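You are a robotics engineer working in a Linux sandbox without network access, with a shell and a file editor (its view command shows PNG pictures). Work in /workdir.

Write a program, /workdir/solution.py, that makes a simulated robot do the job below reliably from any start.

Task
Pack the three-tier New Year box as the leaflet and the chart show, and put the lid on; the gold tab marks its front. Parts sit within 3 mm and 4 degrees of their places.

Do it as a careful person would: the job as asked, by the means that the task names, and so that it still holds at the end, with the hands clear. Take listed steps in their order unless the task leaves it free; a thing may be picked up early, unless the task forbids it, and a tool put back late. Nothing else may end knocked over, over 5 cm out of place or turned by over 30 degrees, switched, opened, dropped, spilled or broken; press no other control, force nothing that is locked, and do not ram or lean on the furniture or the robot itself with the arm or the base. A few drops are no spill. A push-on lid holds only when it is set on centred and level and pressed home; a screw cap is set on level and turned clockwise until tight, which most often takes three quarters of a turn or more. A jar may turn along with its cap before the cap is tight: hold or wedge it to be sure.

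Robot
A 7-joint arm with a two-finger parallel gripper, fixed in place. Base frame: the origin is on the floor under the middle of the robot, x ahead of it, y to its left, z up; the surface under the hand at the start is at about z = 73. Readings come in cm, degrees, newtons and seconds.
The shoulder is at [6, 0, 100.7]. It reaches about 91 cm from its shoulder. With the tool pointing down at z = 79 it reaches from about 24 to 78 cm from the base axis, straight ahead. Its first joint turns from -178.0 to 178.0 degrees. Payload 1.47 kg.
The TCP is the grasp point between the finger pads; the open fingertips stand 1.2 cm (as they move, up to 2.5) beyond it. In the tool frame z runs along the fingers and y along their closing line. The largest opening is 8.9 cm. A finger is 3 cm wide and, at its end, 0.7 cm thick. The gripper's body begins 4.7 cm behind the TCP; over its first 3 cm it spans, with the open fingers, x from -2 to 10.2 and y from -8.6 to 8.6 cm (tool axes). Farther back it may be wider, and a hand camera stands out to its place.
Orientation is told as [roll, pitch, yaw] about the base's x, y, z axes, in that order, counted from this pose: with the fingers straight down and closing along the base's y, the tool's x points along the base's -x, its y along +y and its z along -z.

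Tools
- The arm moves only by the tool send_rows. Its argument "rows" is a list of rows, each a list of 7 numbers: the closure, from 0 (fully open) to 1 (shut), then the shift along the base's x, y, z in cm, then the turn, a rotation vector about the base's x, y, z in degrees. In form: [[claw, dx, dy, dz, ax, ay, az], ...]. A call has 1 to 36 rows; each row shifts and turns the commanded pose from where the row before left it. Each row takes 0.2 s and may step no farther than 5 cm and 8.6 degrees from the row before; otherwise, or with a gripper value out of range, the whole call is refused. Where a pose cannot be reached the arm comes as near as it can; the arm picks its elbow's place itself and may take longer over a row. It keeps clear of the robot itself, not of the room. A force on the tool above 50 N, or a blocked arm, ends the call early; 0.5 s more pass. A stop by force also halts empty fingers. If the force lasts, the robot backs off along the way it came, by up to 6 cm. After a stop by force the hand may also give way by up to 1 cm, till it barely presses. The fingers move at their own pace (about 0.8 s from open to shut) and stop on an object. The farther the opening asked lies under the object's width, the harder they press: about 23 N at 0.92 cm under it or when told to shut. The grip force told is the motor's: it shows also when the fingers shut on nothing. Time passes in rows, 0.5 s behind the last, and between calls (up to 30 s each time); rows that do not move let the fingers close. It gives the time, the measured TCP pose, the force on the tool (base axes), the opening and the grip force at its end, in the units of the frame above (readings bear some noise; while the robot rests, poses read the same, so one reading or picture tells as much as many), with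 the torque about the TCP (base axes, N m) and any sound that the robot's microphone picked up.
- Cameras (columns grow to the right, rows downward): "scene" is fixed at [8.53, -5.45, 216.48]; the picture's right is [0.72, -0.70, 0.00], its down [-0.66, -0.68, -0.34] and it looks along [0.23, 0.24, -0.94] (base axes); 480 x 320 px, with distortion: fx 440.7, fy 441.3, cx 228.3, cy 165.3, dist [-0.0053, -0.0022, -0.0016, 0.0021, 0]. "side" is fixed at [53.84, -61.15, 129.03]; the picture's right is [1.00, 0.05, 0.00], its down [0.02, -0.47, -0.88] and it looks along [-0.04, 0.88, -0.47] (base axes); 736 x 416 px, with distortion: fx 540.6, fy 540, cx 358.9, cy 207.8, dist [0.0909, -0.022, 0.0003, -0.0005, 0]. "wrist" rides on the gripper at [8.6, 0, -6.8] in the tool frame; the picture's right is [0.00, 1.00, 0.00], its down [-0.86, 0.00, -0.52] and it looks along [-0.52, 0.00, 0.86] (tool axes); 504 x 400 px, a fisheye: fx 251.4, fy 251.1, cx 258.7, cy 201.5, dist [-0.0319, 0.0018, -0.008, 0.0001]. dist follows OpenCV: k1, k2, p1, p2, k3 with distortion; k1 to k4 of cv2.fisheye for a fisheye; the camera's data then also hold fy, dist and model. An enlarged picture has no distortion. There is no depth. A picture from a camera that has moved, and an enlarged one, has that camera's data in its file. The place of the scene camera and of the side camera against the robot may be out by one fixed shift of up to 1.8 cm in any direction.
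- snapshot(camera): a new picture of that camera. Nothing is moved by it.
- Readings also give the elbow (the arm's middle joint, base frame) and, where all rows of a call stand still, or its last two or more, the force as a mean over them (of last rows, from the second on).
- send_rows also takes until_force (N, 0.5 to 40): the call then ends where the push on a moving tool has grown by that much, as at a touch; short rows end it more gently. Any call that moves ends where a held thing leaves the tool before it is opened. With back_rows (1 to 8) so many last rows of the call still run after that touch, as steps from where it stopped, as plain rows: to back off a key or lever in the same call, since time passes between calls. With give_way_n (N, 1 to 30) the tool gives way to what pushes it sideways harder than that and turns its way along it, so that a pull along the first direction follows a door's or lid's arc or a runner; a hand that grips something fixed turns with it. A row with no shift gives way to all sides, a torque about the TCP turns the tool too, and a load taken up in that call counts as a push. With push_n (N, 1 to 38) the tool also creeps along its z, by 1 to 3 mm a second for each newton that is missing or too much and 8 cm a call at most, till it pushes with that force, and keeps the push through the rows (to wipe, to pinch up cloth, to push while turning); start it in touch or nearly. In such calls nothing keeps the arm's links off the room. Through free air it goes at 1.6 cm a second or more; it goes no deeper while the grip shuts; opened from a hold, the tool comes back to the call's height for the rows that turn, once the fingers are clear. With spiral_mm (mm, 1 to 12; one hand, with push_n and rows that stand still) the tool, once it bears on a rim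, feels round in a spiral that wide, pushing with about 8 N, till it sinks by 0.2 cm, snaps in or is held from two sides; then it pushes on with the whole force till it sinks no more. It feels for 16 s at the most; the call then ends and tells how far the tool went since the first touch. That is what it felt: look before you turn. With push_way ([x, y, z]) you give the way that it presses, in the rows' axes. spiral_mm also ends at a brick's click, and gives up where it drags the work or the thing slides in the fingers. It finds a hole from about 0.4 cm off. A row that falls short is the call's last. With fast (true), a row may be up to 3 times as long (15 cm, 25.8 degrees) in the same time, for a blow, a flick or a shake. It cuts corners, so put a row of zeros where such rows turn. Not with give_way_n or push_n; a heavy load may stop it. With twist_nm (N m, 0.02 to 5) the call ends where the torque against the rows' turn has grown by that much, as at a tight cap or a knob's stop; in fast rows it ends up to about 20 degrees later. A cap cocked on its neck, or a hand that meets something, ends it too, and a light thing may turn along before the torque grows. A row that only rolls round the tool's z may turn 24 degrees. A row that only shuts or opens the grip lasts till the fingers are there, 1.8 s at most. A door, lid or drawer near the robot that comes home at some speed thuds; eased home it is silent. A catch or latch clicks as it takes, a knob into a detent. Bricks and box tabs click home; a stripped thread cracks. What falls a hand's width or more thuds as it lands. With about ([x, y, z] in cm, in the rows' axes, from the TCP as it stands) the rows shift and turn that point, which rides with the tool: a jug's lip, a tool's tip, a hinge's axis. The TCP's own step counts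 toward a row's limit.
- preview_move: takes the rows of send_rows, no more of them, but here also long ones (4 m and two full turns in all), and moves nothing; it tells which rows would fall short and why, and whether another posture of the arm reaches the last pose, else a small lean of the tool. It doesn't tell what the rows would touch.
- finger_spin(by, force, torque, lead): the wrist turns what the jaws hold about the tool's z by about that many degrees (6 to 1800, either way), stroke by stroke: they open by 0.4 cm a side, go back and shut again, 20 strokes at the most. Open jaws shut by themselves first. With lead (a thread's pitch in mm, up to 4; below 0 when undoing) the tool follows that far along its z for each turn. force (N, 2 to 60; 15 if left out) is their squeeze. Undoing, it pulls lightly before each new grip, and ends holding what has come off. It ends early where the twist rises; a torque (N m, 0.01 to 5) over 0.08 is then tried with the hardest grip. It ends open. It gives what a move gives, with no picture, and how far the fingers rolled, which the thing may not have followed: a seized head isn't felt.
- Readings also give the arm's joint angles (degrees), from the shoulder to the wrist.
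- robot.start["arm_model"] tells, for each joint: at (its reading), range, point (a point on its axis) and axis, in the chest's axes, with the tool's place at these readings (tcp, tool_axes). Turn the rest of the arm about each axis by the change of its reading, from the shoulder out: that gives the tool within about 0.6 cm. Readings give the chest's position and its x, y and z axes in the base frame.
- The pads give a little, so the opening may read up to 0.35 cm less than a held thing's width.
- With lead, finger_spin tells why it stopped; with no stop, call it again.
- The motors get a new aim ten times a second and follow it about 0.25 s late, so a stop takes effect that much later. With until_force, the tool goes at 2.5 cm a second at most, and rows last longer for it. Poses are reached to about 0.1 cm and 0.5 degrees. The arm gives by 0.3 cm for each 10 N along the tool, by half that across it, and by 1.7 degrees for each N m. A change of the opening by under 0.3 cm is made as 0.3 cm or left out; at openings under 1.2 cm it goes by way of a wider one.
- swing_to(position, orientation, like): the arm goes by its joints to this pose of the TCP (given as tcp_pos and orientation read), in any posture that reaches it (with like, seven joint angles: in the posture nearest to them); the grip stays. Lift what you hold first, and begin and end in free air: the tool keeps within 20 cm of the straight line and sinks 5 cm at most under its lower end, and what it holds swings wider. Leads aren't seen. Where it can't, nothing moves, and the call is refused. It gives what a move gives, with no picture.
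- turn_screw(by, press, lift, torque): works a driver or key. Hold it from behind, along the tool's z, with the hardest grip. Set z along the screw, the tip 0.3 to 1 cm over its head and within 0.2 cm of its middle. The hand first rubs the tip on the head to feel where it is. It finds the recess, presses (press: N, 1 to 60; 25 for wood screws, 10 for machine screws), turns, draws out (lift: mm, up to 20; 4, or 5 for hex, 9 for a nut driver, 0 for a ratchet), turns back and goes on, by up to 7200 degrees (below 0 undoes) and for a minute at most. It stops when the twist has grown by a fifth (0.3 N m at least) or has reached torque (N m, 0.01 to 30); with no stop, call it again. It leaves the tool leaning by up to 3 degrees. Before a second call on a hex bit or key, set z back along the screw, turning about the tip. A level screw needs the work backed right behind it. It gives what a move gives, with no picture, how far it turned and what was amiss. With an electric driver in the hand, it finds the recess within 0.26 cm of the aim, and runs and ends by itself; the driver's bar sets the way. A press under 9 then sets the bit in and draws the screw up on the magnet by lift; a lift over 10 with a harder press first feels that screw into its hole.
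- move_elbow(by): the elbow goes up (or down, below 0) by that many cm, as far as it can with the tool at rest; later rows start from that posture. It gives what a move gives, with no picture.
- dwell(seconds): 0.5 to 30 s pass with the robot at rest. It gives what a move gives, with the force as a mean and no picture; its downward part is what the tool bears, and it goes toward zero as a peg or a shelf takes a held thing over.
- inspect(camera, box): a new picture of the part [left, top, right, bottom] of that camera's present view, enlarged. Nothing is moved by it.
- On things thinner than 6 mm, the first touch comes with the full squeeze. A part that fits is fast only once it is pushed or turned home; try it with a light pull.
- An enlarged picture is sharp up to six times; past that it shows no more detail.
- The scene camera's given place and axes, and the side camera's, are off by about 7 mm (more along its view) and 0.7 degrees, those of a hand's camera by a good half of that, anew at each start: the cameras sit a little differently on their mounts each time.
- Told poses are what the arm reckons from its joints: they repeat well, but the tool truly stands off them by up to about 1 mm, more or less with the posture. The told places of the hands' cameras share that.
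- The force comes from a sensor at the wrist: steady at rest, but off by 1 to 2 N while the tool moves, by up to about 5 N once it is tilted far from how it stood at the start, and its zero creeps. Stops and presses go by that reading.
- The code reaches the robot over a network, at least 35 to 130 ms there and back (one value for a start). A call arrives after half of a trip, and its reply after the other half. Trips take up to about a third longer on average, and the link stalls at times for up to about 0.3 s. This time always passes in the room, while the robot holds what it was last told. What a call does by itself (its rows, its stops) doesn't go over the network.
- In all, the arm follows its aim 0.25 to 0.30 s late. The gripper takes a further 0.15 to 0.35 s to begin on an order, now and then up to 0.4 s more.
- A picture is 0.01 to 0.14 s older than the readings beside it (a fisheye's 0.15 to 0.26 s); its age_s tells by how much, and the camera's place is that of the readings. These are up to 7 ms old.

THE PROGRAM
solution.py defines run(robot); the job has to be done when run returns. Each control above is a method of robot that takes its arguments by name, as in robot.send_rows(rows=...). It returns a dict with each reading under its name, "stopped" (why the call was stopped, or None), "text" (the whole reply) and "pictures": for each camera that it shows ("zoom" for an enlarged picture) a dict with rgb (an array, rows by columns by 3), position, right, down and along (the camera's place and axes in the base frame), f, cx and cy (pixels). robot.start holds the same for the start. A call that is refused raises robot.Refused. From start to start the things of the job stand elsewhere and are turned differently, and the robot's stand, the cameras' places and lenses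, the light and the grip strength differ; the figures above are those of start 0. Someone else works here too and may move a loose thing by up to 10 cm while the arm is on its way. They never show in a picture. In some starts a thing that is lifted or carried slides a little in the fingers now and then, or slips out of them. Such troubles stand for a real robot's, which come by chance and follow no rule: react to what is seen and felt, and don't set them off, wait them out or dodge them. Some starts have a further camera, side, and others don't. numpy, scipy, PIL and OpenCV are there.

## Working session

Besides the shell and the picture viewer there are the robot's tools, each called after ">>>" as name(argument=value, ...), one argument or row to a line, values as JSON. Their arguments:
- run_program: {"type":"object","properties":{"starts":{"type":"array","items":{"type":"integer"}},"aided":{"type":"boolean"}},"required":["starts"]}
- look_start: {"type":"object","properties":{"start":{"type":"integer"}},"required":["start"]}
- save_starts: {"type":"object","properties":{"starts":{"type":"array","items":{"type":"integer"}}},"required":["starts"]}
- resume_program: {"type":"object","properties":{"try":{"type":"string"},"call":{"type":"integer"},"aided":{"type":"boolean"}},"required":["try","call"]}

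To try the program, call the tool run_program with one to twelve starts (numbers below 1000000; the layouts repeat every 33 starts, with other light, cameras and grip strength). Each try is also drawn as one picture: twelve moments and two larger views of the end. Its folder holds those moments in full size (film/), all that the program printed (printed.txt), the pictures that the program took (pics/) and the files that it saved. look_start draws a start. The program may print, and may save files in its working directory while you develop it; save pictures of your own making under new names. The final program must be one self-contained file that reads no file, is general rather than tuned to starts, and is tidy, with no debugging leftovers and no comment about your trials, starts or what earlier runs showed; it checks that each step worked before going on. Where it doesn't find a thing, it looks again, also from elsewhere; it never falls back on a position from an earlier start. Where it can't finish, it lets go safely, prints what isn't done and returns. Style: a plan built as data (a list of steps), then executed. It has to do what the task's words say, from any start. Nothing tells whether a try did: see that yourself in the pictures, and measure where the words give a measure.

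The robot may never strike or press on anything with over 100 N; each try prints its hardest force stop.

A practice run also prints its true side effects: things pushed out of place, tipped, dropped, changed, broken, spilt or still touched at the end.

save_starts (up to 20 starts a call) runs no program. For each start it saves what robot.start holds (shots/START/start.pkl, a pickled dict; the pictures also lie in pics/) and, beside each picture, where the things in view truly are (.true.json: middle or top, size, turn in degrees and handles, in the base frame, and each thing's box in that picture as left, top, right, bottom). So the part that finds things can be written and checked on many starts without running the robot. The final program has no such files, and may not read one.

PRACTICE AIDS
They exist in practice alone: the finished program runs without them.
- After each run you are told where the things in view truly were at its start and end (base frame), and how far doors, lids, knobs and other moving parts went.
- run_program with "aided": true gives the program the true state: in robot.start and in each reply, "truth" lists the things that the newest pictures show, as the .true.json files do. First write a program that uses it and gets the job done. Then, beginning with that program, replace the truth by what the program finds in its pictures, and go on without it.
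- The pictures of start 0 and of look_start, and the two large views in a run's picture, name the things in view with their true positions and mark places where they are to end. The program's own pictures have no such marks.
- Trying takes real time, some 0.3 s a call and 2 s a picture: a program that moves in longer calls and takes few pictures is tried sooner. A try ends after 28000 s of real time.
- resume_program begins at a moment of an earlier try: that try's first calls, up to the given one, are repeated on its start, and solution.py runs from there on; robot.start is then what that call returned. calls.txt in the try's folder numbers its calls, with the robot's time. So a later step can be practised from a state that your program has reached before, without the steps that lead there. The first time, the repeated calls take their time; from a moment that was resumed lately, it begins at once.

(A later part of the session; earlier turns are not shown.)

```bash
cd /workdir; cat src/70_finder.py; cat src/90_plan.py
```

```text
# ---------------------------------------------------------------- finding the parts


class Finder:
    """Looks for the parts and enters them in the scene."""

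    def __init__(self, hand):
        self.hand, self.scene = hand, hand.scene
        self.views, self.surveys = [], 0
        self.random = np.random.default_rng(0)

    def survey(self):
        """Pictures of the whole table, from other places each time."""
        shift = (0, 9, -7)[self.surveys % 3]
        places = [(angle, 63) for angle in np.linspace(-45, 90, 7)] + [(angle, 41) for angle in np.linspace(90, -45, 6)]
        self.views = [self.hand.look(overlook(angle + shift, radius)) for angle, radius in places]
        self.surveys += 1
        return self.views

    def candidates(self, kind, views, count):
        """The likeliest poses of a kind of part, away from the parts that are known."""
        eyes = np.array([view.eye for view in views])
        middle = (eyes.min(0) + eyes.max(0)) / 2
        sheet = Sheet(frame((*middle[:2], kind.level)), np.ptp(eyes, axis=0).max() / 2 + 36, 0.25)
        allowed = np.any([sheet.distance_from(eye) < 32 for eye in eyes], axis=0) & (sheet.distance_from(SHOULDER) > 18)
        breadth = np.abs(kind("").hull(pose=frame())[:, :2]).min()
        for part in self.scene.others(None):
            allowed &= part.distance_to(sheet.points) > 0.7 * breadth
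        layers = kind.layers(sheet.laid_out(views), sheet.cell)
        return [pose for _, pose in sheet.best_places(layers, kind.stencil, kind.yaws, allowed, count, 1.7 * breadth)]

    def checked(self, kind, guesses):
        """Those of the guesses that a close look bears out, each as a part with the picture of it."""
        for guess in guesses:
            part = kind("", guess)
            view = self.hand.look(over(part.position), part.hull(1.5))
            part.pose, support = part.measure([view])
            if support >= kind.sure and all(other.distance_to(part.position) > 1 for other in self.scene.others(None)):
                yield part, view

    def find_box(self):
        """Finds the footed tier and its front, and calibrates the camera on it."""
        for _ in range(4):
            views, tiers = self.survey(), []
            for guess in self.candidates(Tier, views, 3):
                nearest = sorted(views, key=lambda view: apart(view.eye, guess[:3, 3]))[:3]
                tiers.append(fit(Tier(""), nearest, shifted(guess, UP * 0.4), (1, 1, 1.5, 0, 0, 5), (1.0, 0.6, 0.3, 0.2)))
            pose, _ = max(tiers, key=lambda tier: (tier[1] > 0.4, tier[0][2, 3]))
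            box = BottomTier("bottom tier", frame((*pose[:2, 3], BottomTier.level), yaw=yaw_of(pose)))
            views = [self.hand.look(pose, box.hull(1.5)) for pose in self.poses_round(box)]
            if calibrate(self.hand.camera, box, views) > 0.75 and box.face_front(views) > 0.3:
                self.scene.parts[box.name] = box
                self.scene.packed.append(box)
                return
            self.hand.camera.error = np.zeros(6)
        raise Missing("the bottom tier with its gold tab was not found")

    @staticmethod
    def poses_round(box):
        """For each side of the box, a hand pose over its middle and one that shows that side's foot."""
        angle, poses = azimuth(box.position), []
        for roll in sorted(wrap(angle - yaw_of(box.pose) - side) for side in (0, 90, 180, 270)):
            heading = angle - np.clip(roll, -135, 135)
            outside = box.position + toward(angle - roll) * 13.5 - toward(heading) * 8.65
            poses += [hand_at(box.position + UP * 7, heading), hand_at(outside + UP * 15, heading)]
        return [within_reach(pose) for pose in poses]

    def find(self, parts, near=None):
        """Finds some parts, first round a place if one is given, then all over the table."""
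        for part in parts:
            part.pose, part.strayed = None, False
        for attempt in range(4):
            views = self.survey() if attempt else self.views if near is None else [self.hand.look(over(near))]
            for kind in (Tier, Lid, Rack, Tray, Cup):
                missing = [part for part in parts if type(part) is kind and part.pose is None]
                if missing and kind is Cup:
                    self.find_cups(missing, views)
                elif missing:
                    for part, (found, _) in zip(missing, self.checked(kind, self.candidates(kind, views, len(missing) + 2))):
                        part.pose = found.pose
            for part in parts:
                if part.pose is None and part.falls:
                    self.search(part, self.likely_places(part, views, near, attempt))
            if all(part.pose is not None for part in parts):
                return
        raise Missing("not found: " + ", ".join(part.name for part in parts if part.pose is None))

    def likely_places(self, part, views, near, attempt):
        """Where, and how far round, to search for a part that was not found standing upright."""
        if near is not None:
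            yield near, 12
        if part.perches:
            yield from ((pose[:3, 3], 3) for pose in self.candidates(type(part), views, 3 + attempt))
        if near is not None:
            yield from ((near + toward(angle + 20 * attempt) * (12 + 3 * attempt), 10) for angle in range(0, 360, 60))

    def search(self, part, places):
        """Searches round some places for a part in any attitude, until a match leaves no doubt, and takes the best."""
        best = part.telling
        for place, reach in places:
            score, pose = self.locate(part, place, reach)
            if score > best:
                best, part.pose, part.strayed = score, pose, True
            if best > 1.3 * part.telling:
                break

    def confirm(self, part):
        """Measures a part that has just been set down or dragged. One that stands on end shows too little from above."""
        if np.ptp(part.hull()[:, 2]) < 7:
            self.find([part], part.middle)

    def locate(self, part, place, reach):
        """The score and pose of a part's best match round a place; if it is any good, from a closer look."""
        size = np.linalg.norm(np.ptp(part.hull(pose=frame()), axis=0)) / 2
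        seeds = [] if part.stood is None else jiggled(np.array([part.stood] * 2000), 0.3, 3, self.random)
        for _ in range(2):
            masked = views = self.views_round(place, min(reach, 7) + size)
            for other in self.scene.others(part):
                if other.falls == part.falls and other.rough_grips and other not in self.scene.covered():
                    masked = [view.without(other.hull(0.1 - 0.4 * other.perches)) for view in masked]
            poses = np.array([*self.scattered(part, place, reach), *seeds])
            bodies = [(other.pose, other.blocks) for other in self.scene.others(part) if other.distance_to(place) < 25]
            pose, score = likeliest(part.shape(), masked, poses, bodies, self.scene.ground, self.random)
            if score < 0.75 * part.telling:
                return score, pose
            place, reach, seeds = part.hull(pose=pose).mean(0), 1.5, jiggled(np.array([pose] * 2000), 0.2, 2, self.random)
        return score, part.sharpened(pose, views)

    def scattered(self, part, place, reach):
        """Poses at random in which a part may have come to lie round a place, on the table or on other parts."""
        random, count = self.random, round(17000 * reach)
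        poses = np.array([part.lying(fall) for fall in part.falls])[random.integers(len(part.falls), size=count)]
        leans = random.normal(0, 18, (count, 3)) * (random.random((count, 1)) < 0.6)
        poses[:, :3] = turn(leans) @ turn(UP * random.uniform(0, 360, (count, 1))) @ poses[:, :3]
        spots = place + random.normal(0, reach / 2, (count, 3))
        spots[:, 2] = TABLE
        ground = TABLE + self.scene.depth(spots, part, TABLE + 1, 5.0) * random.uniform(-0.3, 1, count).clip(0)
        spots[:, 2] = ground - (poses[:, 2, :3] @ part.hull(pose=frame()).T).min(1) - poses[:, 2, 3]
        poses[:, :3, 3] += spots
        return poses

    def views_round(self, place, reach):
        """Pictures of a place and of what is within reach of it, from three sides."""
        angle, radius = azimuth(place), apart(place, SHOULDER)
        points = [place + point for point in ring(reach, 0, 45)] + [(*place[:2], TABLE)]
        swing = math.degrees(12 / radius)
        self.hand.arm.set_opening(WIDEST)
        return [self.hand.look(overlook(angle + side * swing, radius + out), points) for side, out in ((-1, -2), (0, -15), (1, -2))]

    def find_cups(self, missing, views):
        """Looks at likely places until the missing cups are among those seen. Others seen there have been moved."""
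        loose = [part for part in self.scene.loose() if isinstance(part, Cup)]
        poses, costs, pairs = [], [], []
        for cup, view in self.checked(Cup, self.candidates(Cup, views, len(missing) + 8)):
            if any(apart(cup.position, pose[:3, 3]) < 3 for pose in poses):
                continue
            unlike = cup.unlikeness(view)
            poses.append(cup.pose)
            costs.append([min(unlike[part.name], 1.0) for part in loose])
            pairs = [(loose[column], poses[row], costs[row][column]) for row, column in zip(*linear_sum_assignment(costs))]
            if all(any(part is found and cost < 0.55 for found, _, cost in pairs) for part in missing):
                break
        for part, pose, cost in pairs:
            if cost < (0.75 if part in missing else 0.4):
                part.pose = pose

    def spare_places(self, part, rest):
        """Level, empty places for a part in some turn, each with how busy it looks.

        They are well within reach and among the other parts, so that they are on the table."""
        *half, height = part.hull(pose=part.lying(rest)).max(0)
        if height > 30 * min(half):
            return [(0.0, pose) for pose in self.scene.leaning_places(part, rest)]
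        sheet = Sheet(frame((*SHOULDER[:2], TABLE + 0.5)), 72, 0.25)
        oblong, radius = max(half) > 3.5, sheet.distance_from(SHOULDER)
        allowed = (self.scene.table_under(sheet.points) > max(half) + 1) & (radius > 34) & (radius < 62)
        room = np.min([other.distance_to(sheet.points) for other in self.scene.others(part)], axis=0)
        busy = slopes(sheet.laid_out(self.views), sheet.cell, 0.3)[0] + 0.2 * (room < 1.5) + 50 * (room == 0)

        def footprint(x, y):
            beyond = np.hypot(np.maximum(abs(x) - half[0], 0), np.maximum(abs(y) - half[1], 0)) if oblong else np.hypot(x, y) - 2.5
            return [-mean_over(beyond < 1.5)]

        places = sheet.best_places([busy], footprint, range(0, 180, 15) if oblong else (0,), allowed, 20, 4.0)
        return [(-score, turned(shifted(pose, -0.5 * UP), yaw) @ part.lying(rest))
                for score, pose in places if score > -0.5 for yaw in range(0, 360, 180 if oblong else 30)]
# ---------------------------------------------------------------- the plan

# Places are in the box as seen from the gold tab: x to the right, y to the back.
LEFT, RIGHT, FRONT, BACK = -CELL, CELL, -CELL, CELL
DIAGONAL = 45

PLAN = [
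    ("find the parts", Packer.find_parts, ()),
    ("bottom tier: divider from left to right", Packer.pack, ("first lower divider", 0, 0, 0)),
    ("bottom tier: divider from front to back", Packer.pack, ("first crossing divider", 0, 0, 90)),
    ("bottom tier: taro", Packer.pack, ("taro", LEFT, BACK, DIAGONAL)),
    ("bottom tier: carrot", Packer.pack, ("carrot", RIGHT, BACK, DIAGONAL)),
    ("bottom tier: lotus root", Packer.pack, ("lotus root", LEFT, FRONT, DIAGONAL)),
    ("bottom tier: kelp roll", Packer.pack, ("kelp roll", RIGHT, FRONT, DIAGONAL)),
    ("bottom tier: check", Packer.check_tier, ()),
    ("make room round the box", Packer.clear_round_box, ()),
    ("middle tier on", Packer.pack, ("middle tier",)),
    ("middle tier: divider from left to right", Packer.pack, ("second lower divider", 0, 0, 0)),
    ("middle tier: divider from front to back", Packer.pack, ("second crossing divider", 0, 0, 90)),
    ("middle tier: black beans", Packer.pack, ("black bean", LEFT, BACK, DIAGONAL)),
    ("middle tier: chestnuts", Packer.pack, ("chestnut", RIGHT, BACK, DIAGONAL)),
    ("middle tier: green beans", Packer.pack, ("green bean", LEFT, FRONT, DIAGONAL)),
    ("middle tier: salmon roe", Packer.pack, ("salmon roe", RIGHT, FRONT, DIAGONAL)),
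    ("middle tier: check", Packer.check_tier, ()),
    ("top tier on", Packer.pack, ("top tier",)),
    ("top tier: divider from left to right", Packer.pack, ("third lower divider", 0, 0, 0)),
    ("top tier: short divider in the front half", Packer.pack, ("short divider", 0, -3.2, -90)),
    ("top tier: prawns", Packer.pack, ("prawn tray", 0, BACK, 0)),
    ("top tier: fish cake", Packer.pack, ("fish cake", LEFT, FRONT, DIAGONAL)),
    ("top tier: egg roll", Packer.pack, ("egg roll", RIGHT, FRONT, DIAGONAL)),
    ("top tier: check", Packer.check_tier, ()),
    ("lid on", Packer.pack, ("lid",)),
]


def run(robot):
    packer = Packer(robot)
    for index, (title, action, details) in enumerate(PLAN):
        try:
            action(packer, *details)
        except Trouble as trouble:
            print(f"Stopped: {trouble}. Not done: " + "; ".join(title for title, _, _ in PLAN[index:]))
            break
        print("done:", title)
    try:
        packer.free_hand()
    except Trouble:
        packer.hand.give_up()
```

```bash
cd /workdir; cat src/80_packer.py; cat dev/cfg.py dev/inject.py dev/debug.py dev/harness.py dev/state.py dev/build.sh dev/p.sh
```

```text
# ---------------------------------------------------------------- packing

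MOVES = 12  # how many moves a part may need to get to its place


class Packer:
    """Carries out the steps of the plan."""

    def __init__(self, robot):
        self.scene = Scene()
        self.hand = Hand(robot, self.scene)
        self.finder = Finder(self.hand)

    def find_parts(self):
        self.hand.square_up()
        self.finder.find_box()
        rack = Rack("rack")
        parts = [Tier("middle tier"), Tier("top tier"), Lid("lid"), rack, Tray("prawn tray")] + [Cup(food) for food in Cup.foods]
        self.scene.parts.update({part.name: part for part in parts})
        self.finder.find(parts)
        self.scene.parts.update({part.name: part for part in rack.dividers()})
        self.scene.spread = np.concatenate([part.hull() for part in self.scene.parts.values()])
        self.scene.place_papers(yaw_of(rack.pose) + 90)

    def clear_round_box(self):
        """Brings out what would be out of the hand's reach beside the grown box."""
        for part in self.scene.loose():
            if part.perches and not self.scene.handy(part, part.pose):
                self.keep_trying(part, self.bring_out)

    def pack(self, name, x=0.0, y=0.0, yaw=0.0):
        part = self.scene.parts[name]
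        part.places = [frame((x, y, part.seat), yaw=yaw + extra) for extra in range(0, 360, max(part.period, 90))]
        try:
            self.keep_trying(part, self.put_in)
        except HemmedIn:
            twins = [other for other in self.scene.loose() if type(other) is type(part) and isinstance(part, Divider) and not other.strayed]
            if not twins:
                raise
            self.scene.swap(part, twins[-1])
            return self.pack(name, x, y, yaw)
        self.scene.packed.append(part)

    def check_tier(self):
        """Checks that the food in the top tier still sits at its places, and puts right what doesn't."""
        packed = self.scene.packed
        for part in [part for part in packed if part.perches and part not in self.scene.covered()]:
            packed.remove(part)
            self.keep_trying(part, self.put_in)
            packed.append(part)

    def keep_trying(self, part, action):
        """Does something with a part; after a trouble it frees the hand, finds the part if it is lost, and starts anew."""
        troubles, lost_at = [], None
        while len(troubles) < 12 and all(troubles.count(trouble) < 4 for trouble in troubles):
            try:
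                if troubles:
                    self.free_hand()
                if lost_at is not None:
                    self.find_again(part, lost_at)
                    lost_at = None
                return action(part)
            except (Missing, HemmedIn):
                raise
            except Trouble as trouble:
                print(f"{part.name}: {trouble}")
                troubles.append(str(trouble))
                if isinstance(trouble, NotThere):
                    lost_at = part.middle
        raise Trouble(troubles[-1])

    def find_again(self, part, place):
        self.finder.find([part], place)
        if apart(part.middle, place) < 1.0:
            part.sure *= 0.75

    def free_hand(self):
        """Puts down what the hand holds, where it came from if it stood well there, and draws the hand up."""
        hand, part = self.hand, self.hand.held
        if not part:
            hand.let_go(hand.arm.gap + 0.6, self.scene.height() + 1.0)
        elif part.strayed or isinstance(part, Divider):
            self.set_down(self.next_stand(part, [(0, hand.grip, part.pose)])[2])
        else:
            self.set_down(part.stood)

    def examine(self, part):
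        """Measures a small part's height and lean from two sides."""
        obstacles = self.scene.obstacles(part)
        ways = self.scene.ways_to_grip(part, part.grips, obstacles) or self.scene.ways_to_grip(part, part.rough_grips, obstacles)
        if not ways:
            raise NotThere(f"there is no room to grip the {part.name}")
        _, grip, stance = ways[0]
        heading = heading_and_lean(stance @ grip.hand)[0]
        sides = [within_reach(hand_at(part.position + UP * up, heading + yaw), 0.9) for up in (12, 17, 22) for yaw in (90, -90)]
        side = min(sides, key=lambda hand: self.scene.cost(hand, grip.opening, obstacles) + 0.3 * hand[2, 3])
        self.hand.arm.set_opening(grip.opening)
        views = [self.hand.look(hand, part.hull(1.5)) for hand in (side, within_reach(shifted(stance @ grip.hand, UP * 7)))]
        pose, support = part.measure(views)
        if support < 0.8 * part.sure:
            raise NotThere(f"the {part.name} is not where it was")
        part.pose = levelled(pose, part.aslant)

    def set_down(self, pose):
        """Stands the held part at a place on the table or on the board."""
        hand, part = self.hand, self.hand.held
        goal = hand.holding(pose)
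        hand.travel(within_reach(shifted(goal, UP * 5.5)))
        if not hand.settle(goal, 2.2):
            hand.lower(goal, 0.2, 3.0)
        hand.let_go(hand.grip.width + 1.2, part.hull()[:, 2].max() + 1.0)
        part.pose = part.stood = levelled(part.pose, part.rights)
        part.strayed |= isinstance(part, Divider)

    def leads_on(self, part, pose, better_rests, obstacles):
        """Whether a part set down at a pose is handy there, or can be taken on to a better rest."""
        pose = levelled(pose, part.rights)
        if part.upright(pose):
            return self.scene.handy(part, pose)
        grips = [grip for grip in part.rough_grips if any(can_rest(part, rest, grip) for rest in better_rests)]
        return bool(self.scene.ways_to_grip(part, grips, obstacles, pose))

    def next_stand(self, part, ways):
        """The one of some ways to grip a part, and the spare place, that bring it nearest to being handy."""
        scene, obstacles = self.scene, self.scene.obstacles(part)
        ways = sorted({id(way[1]): way for way in reversed(ways)}.values(), key=lambda way: way[0])
        for rank, rests in enumerate(part.rests):
            options = []
            for rest in rests:
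                usable = [way for way in ways if can_rest(part, rest, way[1])][:6]
                for busy, place in self.finder.spare_places(part, rest) if usable else ():
                    options.append(min(((cost + 30 * busy + scene.cost(place @ grip.hand, grip.opening, obstacles), grip, stance, place)
                                        for cost, grip, stance in usable), key=lambda option: option[0]))
            for cost, grip, stance, place in sorted(options, key=lambda option: option[0])[:60]:
                if cost < math.inf and self.leads_on(part, place, sum(part.rests[:rank], []), obstacles):
                    return grip, stance, place
        raise Trouble(f"there is no spare place for the {part.name}")

    def drag(self, part, way):
        if not way:
            raise HemmedIn(f"there is no room to grip the {part.name}")
        self.hand.drag(part, *way)

    def is_ready(self, part, box_height=None):
        """Whether a part can be gripped for packing as it stands."""
        if part.perches and not part.strayed:
            self.examine(part)
        ways = part.upright(part.pose) and self.scene.ways_to_grip(part, part.grips, self.scene.obstacles(part, box_height))
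        return bool(ways) or not part.rough_grips

    def improve(self, part):
        """Takes a part that is far off, hemmed in, aslant or fallen over one move toward standing upright at a spare place."""
        scene, cell = self.scene, self.scene.cell_of(part)
        ways = scene.ways_to_grip(part, part.rough_grips, scene.obstacles(part)) or cell is not None and scene.ways_out_of(cell, part)
        if ways:
            grip, part.pose, place = self.next_stand(part, ways)
            self.hand.take(part, grip)
            self.set_down(place)
        else:
            self.drag(part, scene.way_to_drag(part) if cell is None else scene.way_to_nudge(part, scene.centred(part, cell)))
        if part.strayed or not ways:
            self.finder.confirm(part)

    def bring_out(self, part):
        for _ in range(MOVES):
            if self.is_ready(part, FULL_HEIGHT):
                return
            self.improve(part)
        raise Trouble(f"the {part.name} does not stand up")

    def put_in(self, part):
        """Brings a part to its place in the top tier, from wherever it lies, and checks that it sits there."""
        for _ in range(MOVES):
            place = self.scene.place_taken(part)
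            if place is not None:
                if self.sits_right(part, place):
                    return
                if not part.perches:
                    raise NotThere(f"the {part.name} does not sit right")
                self.drag(part, self.scene.way_to_nudge(part, part.turned_like(self.scene.top_tier.pose @ place)))
            elif self.is_ready(part):
                self.carry_in(part)
            else:
                self.improve(part)
        raise Trouble(f"the {part.name} does not come to its place")

    def carry_in(self, part):
        scene, tier = self.scene, self.scene.top_tier
        options = []
        for cost, grip, stance in scene.ways_to_grip(part, part.grips, scene.obstacles(part))[:12]:
            hands = [(tier.pose @ place @ part.slant @ grip.hand, place) for place in part.places]
            options += [(cost + scene.cost(hand, part.parting, NOTHING), grip, stance, place) for hand, place in hands]
        cost, grip, stance, place = min(options, key=lambda option: option[0], default=(math.inf,) * 4)
        if cost == math.inf:
            raise NotThere(f"there is no way to grip the {part.name}")
        part.pose = stance
        self.hand.take(part, grip)
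        self.insert(part, place)
        part.pose = part.stood = tier.pose @ place
        part.strayed = False

    def goal(self, place):
        """The hand pose in which the held part is at its place."""
        return self.hand.holding(self.scene.top_tier.pose @ place @ self.hand.held.slant)

    def hovering(self, place):
        goal = self.goal(place)
        return shifted(goal, UP * (self.scene.top_tier.position[2] + 1.2 - self.hand.body(goal)[:, 2].min()))

    def see_box(self, view):
        """Measures the top tier anew. Tells whether it is about where it was."""
        tier = self.scene.top_tier
        level = BottomTier.level + Tier.seat * (sum(isinstance(part, Tier) for part in self.scene.packed) - 1)
        pose, support = fit(tier, [view], frame((*tier.position[:2], level), yaw=yaw_of(tier.pose)), (0.4, 0.4, 0, 0, 0, 2))
        if support > 0.5:
            self.scene.move_box(pose)
        return support > 0.5

    def aim(self, part, place):
        """Hovers over the box and measures it and the held part in one picture. Tells whether the box was there."""
        view = self.hand.look(backed(self.hovering(place), part.aside))
        if part.play:
            self.hand.see_held(view)
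        return self.see_box(view.without(part.hull(0.15)))

    def seek_box(self):
        """Finds the box again after it has been shifted, looking past what the hand holds."""
        tier, hand, views = self.scene.top_tier, self.hand, []
        for roll in (-70, 70, 0):
            heading = azimuth(tier.position) - roll
            view = hand.look(within_reach(hand_at(tier.position + UP * 16, heading)))
            views.append(view.without(hand.held.hull(0.3)) if hand.held else view)
        guess = tier.matched(views, tier.pose, 12, range(-42, 43, 3))[1]
        pose, support = fit(tier, views, guess, (0.6, 0.6, 0, 0, 0, 4))
        if support < 0.5:
            raise Trouble("the box is not where it was")
        self.scene.move_box(pose)

    def lead_in(self, divider, place):
        """A divider fits so closely that one end goes in first and feels for the wall. Tells whether it got past the rim."""
        hand = self.hand

        def tipped(x, up=4.15, pitch=7):
            return self.goal(place @ divider.tipped(x, up, pitch))

        hand.slide(tipped(-0.35, 6.1), 1.0)
        if not hand.feel(tipped(-0.35), 0.2) or hand.feel(tipped(0.45), 0.04):
            return False
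        hand.in_hand = hand.in_hand @ frame((self.ahead(hand.pose, tipped(0.0), place), 0, 0))
        return hand.feel(tipped(0.04, pitch=0), 0.15, 6.0)

    def ahead(self, hand, other, place):
        """How far one hand pose lies behind another, along the x axis of a place."""
        return (other[:3, 3] - hand[:3, 3]) @ (self.scene.top_tier.pose @ place)[:3, 0]

    def insert(self, part, place):
        hand = self.hand
        for attempt in range(4):
            if not self.aim(part, place):
                self.seek_box()
                continue
            led_in = self.lead_in(part, place) if isinstance(part, Divider) else hand.follow(hand.arm.line(self.hovering(place), 1.0))
            if led_in and hand.settle(self.goal(place), part.leeway, part.friction):
                break
            hand.slide(raised(hand.pose, self.hovering(place)[2, 3]), 0.5)
        else:
            raise Trouble(f"the {part.name} does not go in")
        if part.press:
            hand.lower(shifted(hand.pose, -UP * 0.8), 0.1, part.press)
        hand.let_go(part.parting, max(self.scene.top_tier.position[2], part.hull()[:, 2].max()) + 1.0)

    def sits_right(self, part, place):
        """Checks by eye, from up to three sides, whether a part sits at its place. Raises NotThere if it isn't seen."""
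        hand, tier, sightings = self.hand, self.scene.top_tier, []
        height, expected = max(tier.position[2], part.position[2]) + 9, part.pose
        for heading in azimuth(part.position) + np.array([0, -60, 60]):
            view = hand.look(within_reach(hand_at((*(expected[:3, 3] - 3 * toward(heading))[:2], height), heading)))
            part.pose = expected
            if not part.aside:
                self.see_box(view)
                view = hand.camera.close(part.hull(1.2))
            pose, support = part.refine(view)
            off = np.linalg.inv(tier.pose @ place) @ pose
            print(f"{part.name}: off {np.round(off[:3, 3], 2)} turn {np.round(turn_of(off[:3, :3]), 1)} support {support:.2f}")
            sightings.append((support, pose))
            if support > 0.8 * part.sure and part.fits(off):
                part.pose = turned(pose, -yaw_of(place)) if isinstance(part, Tier) else pose
                return True
        support, part.pose = max(sightings, key=lambda sighting: sighting[0])
        if support < 0.8 * part.sure:
            raise NotThere(f"the {part.name} is not at its place")
        return False
_RATE, _FIRST, _SEED, _GO_ON = {"Cup": 0.7}, 0.3, 1, False
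_SKIP = ["tier", "second", "third", "short", "tray", "lid", "bean", "chestnut", "roe", "fish", "egg"]
# ---- fault injection (practice only)
import random as _random
_rng, _seen, _armed = None, {}, [None]
def _kind(part): return "Divider" if isinstance(part, Divider) else type(part).__name__
_insert0, _travel0, _afollow0 = Packer.insert, Hand.travel, Arm.follow
def _insert(self, part, place):
    global _rng
    if _rng is None: _rng = _random.Random(_SEED + int(1000 * abs(self.hand.robot.start["tcp_pos"][0] + 7 * self.hand.robot.start["tcp_pos"][1])) + int(1e4 * abs(self.hand.camera.error[0])))
    if not _seen.get(part.name) and _rng.random() < _RATE.get(_kind(part), 0): _armed[0] = (part, self.hand.grip.width)
    _seen[part.name] = 1
    return _insert0(self, part, place)
class _Opener:
    def __init__(s, robot, width): s.robot, s.width = robot, width
    def send_rows(s, rows, **k):
        cut = 0 if _rng.random() < _FIRST else _rng.randrange(1, max(2, min(len(rows), 30) - 2))
        claw = max(0.0, 1 - (s.width + 1.0) / WIDEST)
        rows = rows[:cut] + ([[claw] + r[1:] for r in rows[cut:cut + 3]] if cut else [])
        r = dict(s.robot.send_rows(rows=rows + [[claw] + [0.0] * 6] * 3)); r["stopped"] = "injected"
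        print(f"   [{_call()}] INJECT at row {cut} hand {r['tcp_pos']}")
        return r
def _afollow(self, poses, rest=1, **options):
    if not _armed[0]: return _afollow0(self, poses, rest, **options)
    (part, width), _armed[0], robot = _armed[0], None, self.robot
    self.robot = _Opener(robot, width)
    try: return _afollow0(self, poses, rest, **options)
    finally: self.robot = robot
Packer.insert, Arm.follow = _insert, _afollow
PLAN = [step for step in PLAN if not step[2] or not any(word in step[2][0] for word in _SKIP)]
if _GO_ON:
    _pack0 = Packer.pack
    def _pack(self, name, *a):
        try: _pack0(self, name, *a)
        except Trouble as e:
            print("GAVE UP", name, e)
            raise
    PLAN = [(t, _pack if a is Packer.pack else a, d) for t, a, d in PLAN]
# ---- development prints
np.set_printoptions(precision=2, suppress=True, linewidth=200)
_fit0 = fit
_DBG = []
def _call(): return len(_REC.log) - 1 if _REC else -1
def _wrap(cls, name):
    f = cls.__dict__[name]
    def g(self, *a, **k):
        old = self.pose.copy(); pose, sup = r = f(self, *a, **k); d = np.linalg.inv(old) @ pose
        print(f"   [{_call()}] {name} {type(self).__name__} {self.name}: at {pose[:3,3]} yaw {yaw_of(pose):.1f} tilt {tilt_of(pose):.1f} d {d[:3,3]} sup {sup:.2f}")
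        _REC.log[-1][2].setdefault("dbg", []).append((name, type(self).__name__, self.name, old, pose, sup))
        return r
    setattr(cls, name, g)
for _c in (Part, Rack, Cup, Tray):
    for _n in ("measure", "refine", "retrace"):
        if _n in _c.__dict__: _wrap(_c, _n)
def fit(part, views, guess, freedom, *a):
    pose, sup = _fit0(part, views, guess, freedom, *a)
    import sys as _s; who = _s._getframe(1).f_code.co_name
    if who in ("see_held", "see_box"):
        d = np.linalg.inv(guess) @ pose
        print(f"   [{_call()}] {who} {part.name}: at {pose[:3,3]} yaw {yaw_of(pose):.2f} d {d[:3,3]} {turn_of(d[:3,:3])} sup {sup:.2f}")
        _REC.log[-1][2].setdefault("dbg", []).append((who, type(part).__name__, part.name, guess, pose, sup))
    return pose, sup
_cal0 = calibrate
def calibrate(camera, part, views):
    s = _cal0(camera, part, views); print(f"   [{_call()}] calibrate {s:.2f} {camera.error} {part.position} {yaw_of(part.pose):.1f}")
    _REC.log[-1][2]["camera_error"] = camera.error.copy(); return s
_lower0 = Hand.lower
def _lower(self, goal, pace, force, *a):
    r = _lower0(self, goal, pace, force, *a); d = np.linalg.inv(goal) @ self.pose
    print(f"   [{_call()}] lower f{force}: {r:.2f} over; side {d[:2,3]} {turn_of(d[:3,:3])} F {_REC.log[-1][2]['contact_force']} roll {polar(goal)[3]:.0f} {'STOP' if self.arm.stopped else ''}")
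    return r
Hand.lower = _lower
_unl0 = Cup.unlikeness
def _unl(self, view):
    u = _unl0(self, view); print("      ", [(k, round(v, 2)) for k, v in sorted(u.items(), key=lambda e: e[1])[:2]]); return u
Cup.unlikeness = _unl
_feel0 = Hand.feel
def _feel(self, goal, pace, *a):
    r = _feel0(self, goal, pace, *a); d = np.linalg.inv(goal) @ self.pose
    if not r or pace < 0.1: print(f"   [{_call()}] feel {pace}: {'free' if r else 'STOP'} {d[:3,3]} {turn_of(d[:3,:3])} F {_REC.log[-1][2]['contact_force']}")
    return r
Hand.feel = _feel
_like0 = likeliest
def likeliest(shape, views, poses, *a):
    pose, score = _like0(shape, views, poses, *a)
    print(f"   [{_call()}] likeliest {len(poses)}: at {pose[:3,3]} up {pose[2,:3]} score {score:.2f}")
    return pose, score
_loc0 = Finder.locate
def _loc(self, part, place, reach):
    r = _loc0(self, part, place, reach)
    if r[0] > 0.75 * part.telling:
        key = "divider" if isinstance(part, Divider) else "lacquer tier" if isinstance(part, Tier) else part.name.split()[0]
        c = part.hull(pose=r[1]).mean(0); T = [e[2].get("truth") for e in _REC.log[-3:] if e[2].get("truth")]
        t = min([x for x in (T[-1] if T else []) if key in x["name"]], key=lambda x: np.linalg.norm(x["centre"] - c), default=None)
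        print(f"   [{_call()}] LOCATED {part.name} middle {c} up {r[1][2,:3]} score {r[0]:.2f} truth", t and (t["centre"], t["tilt"]))
        _REC.log[-1][2].setdefault("dbg", []).append(("locate", type(part).__name__, part.name, r[1], r[1], 1.0))
    return r
Finder.locate = _loc
_ns0 = Packer.next_stand
def _ns(self, part, ways):
    grip, stance, place = r = _ns0(self, part, ways); a, b = stance @ grip.hand, place @ grip.hand
    print(f"   [{_call()}] NEXT {part.name} of {len(ways)} ways: width {grip.width} open {grip.opening} pick {a[:3,3]} up {a[2,:3]} -> place {b[:3,3]} up {b[2,:3]} part up {place[2,:3]}")
    return r
Packer.next_stand = _ns
_wd0 = Scene.way_to_drag
def _wd(self, part):
    t = _time.process_time(); r = _wd0(self, part); print(f"   [{_call()}] DRAG {part.name}", r and (r[0][:3, 3], r[0][2, :3], r[1][:3, 3] - part.position), "%.0f s" % (_time.process_time() - t)); return r
Scene.way_to_drag = _wd
_wn0 = Scene.way_to_nudge
def _wn(self, part, goal):
    r = _wn0(self, part, goal); print(f"   [{_call()}] NUDGE {part.name}", r and (r[0][:3, 3], r[0][2, :3]), goal[:3, 3] - part.position, "turn %.0f" % angle_between(goal, part.pose)); return r
Scene.way_to_nudge = _wn


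# ======================= development harness =======================
import pickle as _pickle, time as _time, traceback as _tb
class _Rec:
    def __init__(s, robot):
        s._r = robot; s.Refused = robot.Refused; s.start = robot.start; s.log = []; s._add("start", {}, robot.start)
    def _add(s, name, kw, r):
        r = dict(r); r["pictures"] = {k: {a: b for a, b in v.items() if a != "rgb"} for k, v in (r.get("pictures") or {}).items()}
        s.log.append((name, kw, r))
    def __getattr__(s, name):
        f = getattr(s._r, name)
        def call(**kw):
            try: r = f(**kw)
            except s.Refused as e:
                s.log.append((name, kw, {"refused": str(e)})); print(f"   [{len(s.log)-1}] {name} REFUSED {e}"); raise
            s._add(name, kw, r)
            if r.get("stopped") and "as was asked" not in r["stopped"]: print(f"   [{len(s.log)-1}] {name} stopped: {r['stopped']} at {r.get('tcp_pos')} F {r.get('contact_force')} M {r.get('moment')}")
            for k in r:
                if 'sound' in k or 'heard' in k: print(f"   [{len(s.log)-1}] {k}: {r[k]}")
            return r
        return call
_run = run
_REC = None
def run(robot):
    global _REC
    _REC = rec = _Rec(robot); t = _time.time()
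    try: _run(rec)
    except BaseException:
        _tb.print_exc(); raise
    finally:
        _pickle.dump(rec.log, open("log.pkl", "wb")); print("real time %.0f s, cpu %.0f s, %d calls" % (_time.time() - t, _time.process_time(), len(rec.log)))
        print("\n" * 2500)
# ---- saving and resuming (practice only); goes last
import pickle as _pk, os as _os
_STEP = [0]
def _save(packer, lost=None):
    sc, cam = packer.scene, packer.hand.camera
    f = f"views_{packer.finder.surveys}.pkl"
    if not _os.path.exists(f): _pk.dump([{**v.__dict__, "rgb": v.rgb.astype(np.uint8), "camera": None} for v in packer.finder.views], open(f, "wb"))
    parts = [(type(p).__name__, {k: v for k, v in p.__dict__.items() if k != "rough_grips"}) for p in sc.parts.values()]
    _pk.dump(dict(step=_STEP[0], parts=parts, packed=[p.name for p in sc.packed], papers=sc.papers, spread=sc.spread, error=cam.error, views=f, surveys=packer.finder.surveys, lost=lost,
                  first={**cam.first.__dict__, "rgb": cam.first.rgb[:, :, :1].astype(np.uint8) * 0, "clear": None, "camera": None}, seat=cam.seat), open(f"state_{_call()}.pkl", "wb"))
    print(f"   [{_call()}] STATE step {_STEP[0]}")
def _stepper(title, action):
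    def go(packer, *a):
        _STEP[0] = title
        if packer.scene.packed: _save(packer)
        return action(packer, *a)
    return go
PLAN = [(t, _stepper(t, a), d) for t, a, d in PLAN]
_again0 = Packer.find_again
def _again(self, part, place):
    _save(self, (part.name, place)); return _again0(self, part, place)
Packer.find_again = _again
if globals().get("_RESUME"):
    _S = _pk.load(open(f"/workdir/runs/{_RESUME[0]}/state_{_RESUME[1]}.pkl", "rb"))
    def _view(d, cam):
        v = View.__new__(View); v.__dict__.update(d, rgb=d["rgb"].astype(np.float32), camera=cam); return v
    def _cam(self, robot, arm):
        self.robot, self.arm, self.seat, self.error = robot, arm, _S["seat"], _S["error"]; self.first = _view(_S["first"], self)
    Camera.__init__ = _cam
    def _load(packer):
        sc = packer.scene
        for kind, d in _S["parts"]:
            p = globals()[kind](d["name"]); p.__dict__.update(d); sc.parts[p.name] = p
        sc.packed, sc.papers, sc.spread = [sc.parts[n] for n in _S["packed"]], _S["papers"], _S["spread"]
        packer.finder.surveys = _S["surveys"]
        packer.finder.views = [_view(d, packer.hand.camera) for d in _pk.load(open(f"/workdir/runs/{_RESUME[0]}/{_S['views']}", "rb"))]
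        packer.hand.arm.set_opening(packer.hand.arm.gap); _STEP[0] = _S["step"]
        if _S["lost"]: packer.find_again(sc.parts[_S["lost"][0]], _S["lost"][1])
    _k = [t for t, _, _ in PLAN].index(_S["step"])
    PLAN = [("load", _load, ())] + PLAN[_k:_k + _RESUME[2]]
    if "_seen" in globals() and _S["lost"]: _seen[_S["lost"][0]] = 1
#!/bin/bash
# usage: build.sh [extra files]; always appends the harness
cd /workdir; (for f in src/*.py "$@"; do cat $f; echo; echo; done; cat dev/harness.py) > solution.py; python3 -m py_compile solution.py
#!/bin/bash
# usage: p.sh RUN [tail]
grep -v '^$' /workdir/runs/$1*/printed.txt | grep -v "see_held\|see_box\|measure Cup\|^       \[\|feel 0.04" | cut -c1-${3:-200} | tail -n ${2:-60}
```

>>> run_program(
  starts=[39],
  aided=true,
)

```text
start 39: the program ran to its end; ended at 2488 s after 1045 calls; force stops 0; side effects: none; picture: runs/027_start39/film.png
truly, at the start (base frame, cm): footed bottom tier middle [41.1, 34.4, 76.5], turned -144.0 degrees; lacquer tier middle [16.7, 42.8, 75.9], turned -49.0 degrees; lacquer tier middle [31.8, 55.0, 75.9], turned -51.0 degrees; lacquer lid middle [17.6, 69.0, 74.6], turned -51.0 degrees; long divider middle [8.0, 61.5, 75.6], turned -50.0 degrees; long divider middle [5.7, 59.6, 75.6], turned -50.0 degrees; long divider middle [3.4, 57.7, 75.6], turned -50.0 degrees; long divider middle [1.2, 55.7, 75.6], turned -50.0 degrees; long divider middle [-1.1, 53.8, 75.6], turned -50.0 degrees; short divider middle [-3.5, 52.0, 75.6], turned -50.0 degrees; taro cup middle [63.5, 5.7, 75.8], turned 21.0 degrees; carrot cup middle [57.9, 40.1, 74.8], turned -177.0 degrees; lotus root cup middle [73.8, 13.2, 75.8], turned -41.0 degrees; kelp roll cup middle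 [84.1, 7.2, 74.8], turned -58.0 degrees; black bean cup middle [72.2, 31.1, 74.8], turned -142.0 degrees; chestnut cup middle [50.4, 46.3, 74.8], turned -27.0 degrees
truly, at the end (base frame, cm): footed bottom tier middle [37.5, 29.6, 76.5], turned -146.0 degrees; lacquer tier middle [16.7, 42.8, 75.9], turned -49.0 degrees; lacquer tier middle [31.8, 55.0, 75.9], turned -51.0 degrees; lacquer lid middle [17.6, 69.0, 74.6], turned -51.0 degrees; long divider middle [37.7, 29.3, 76.9], turned -146.0 degrees; long divider middle [5.7, 59.6, 75.6], turned -50.0 degrees; long divider middle [3.4, 57.7, 75.6], turned -50.0 degrees; long divider middle [37.7, 29.3, 76.9], turned -56.0 degrees; long divider middle [-1.1, 53.8, 75.6], turned -50.0 degrees; short divider middle [-3.5, 52.0, 75.6], turned -50.0 degrees; taro cup middle [42.9, 28.4, 76.9], turned 100.0 degrees; carrot cup middle [36.7, 24.2, 76.9], turned -128.0 degrees; lotus root cup middle [38.7, 34.6, 76.9], turned 122.0 degrees; kelp roll cup middle [38.3, 29.2, 80.5], turned 86.0 degrees; black bean cup middle [72.2, 31.1, 74.8], turned -142.0 degrees; chestnut cup middle [50.4, 46.3, 74.8], turned -27.0 degrees
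```

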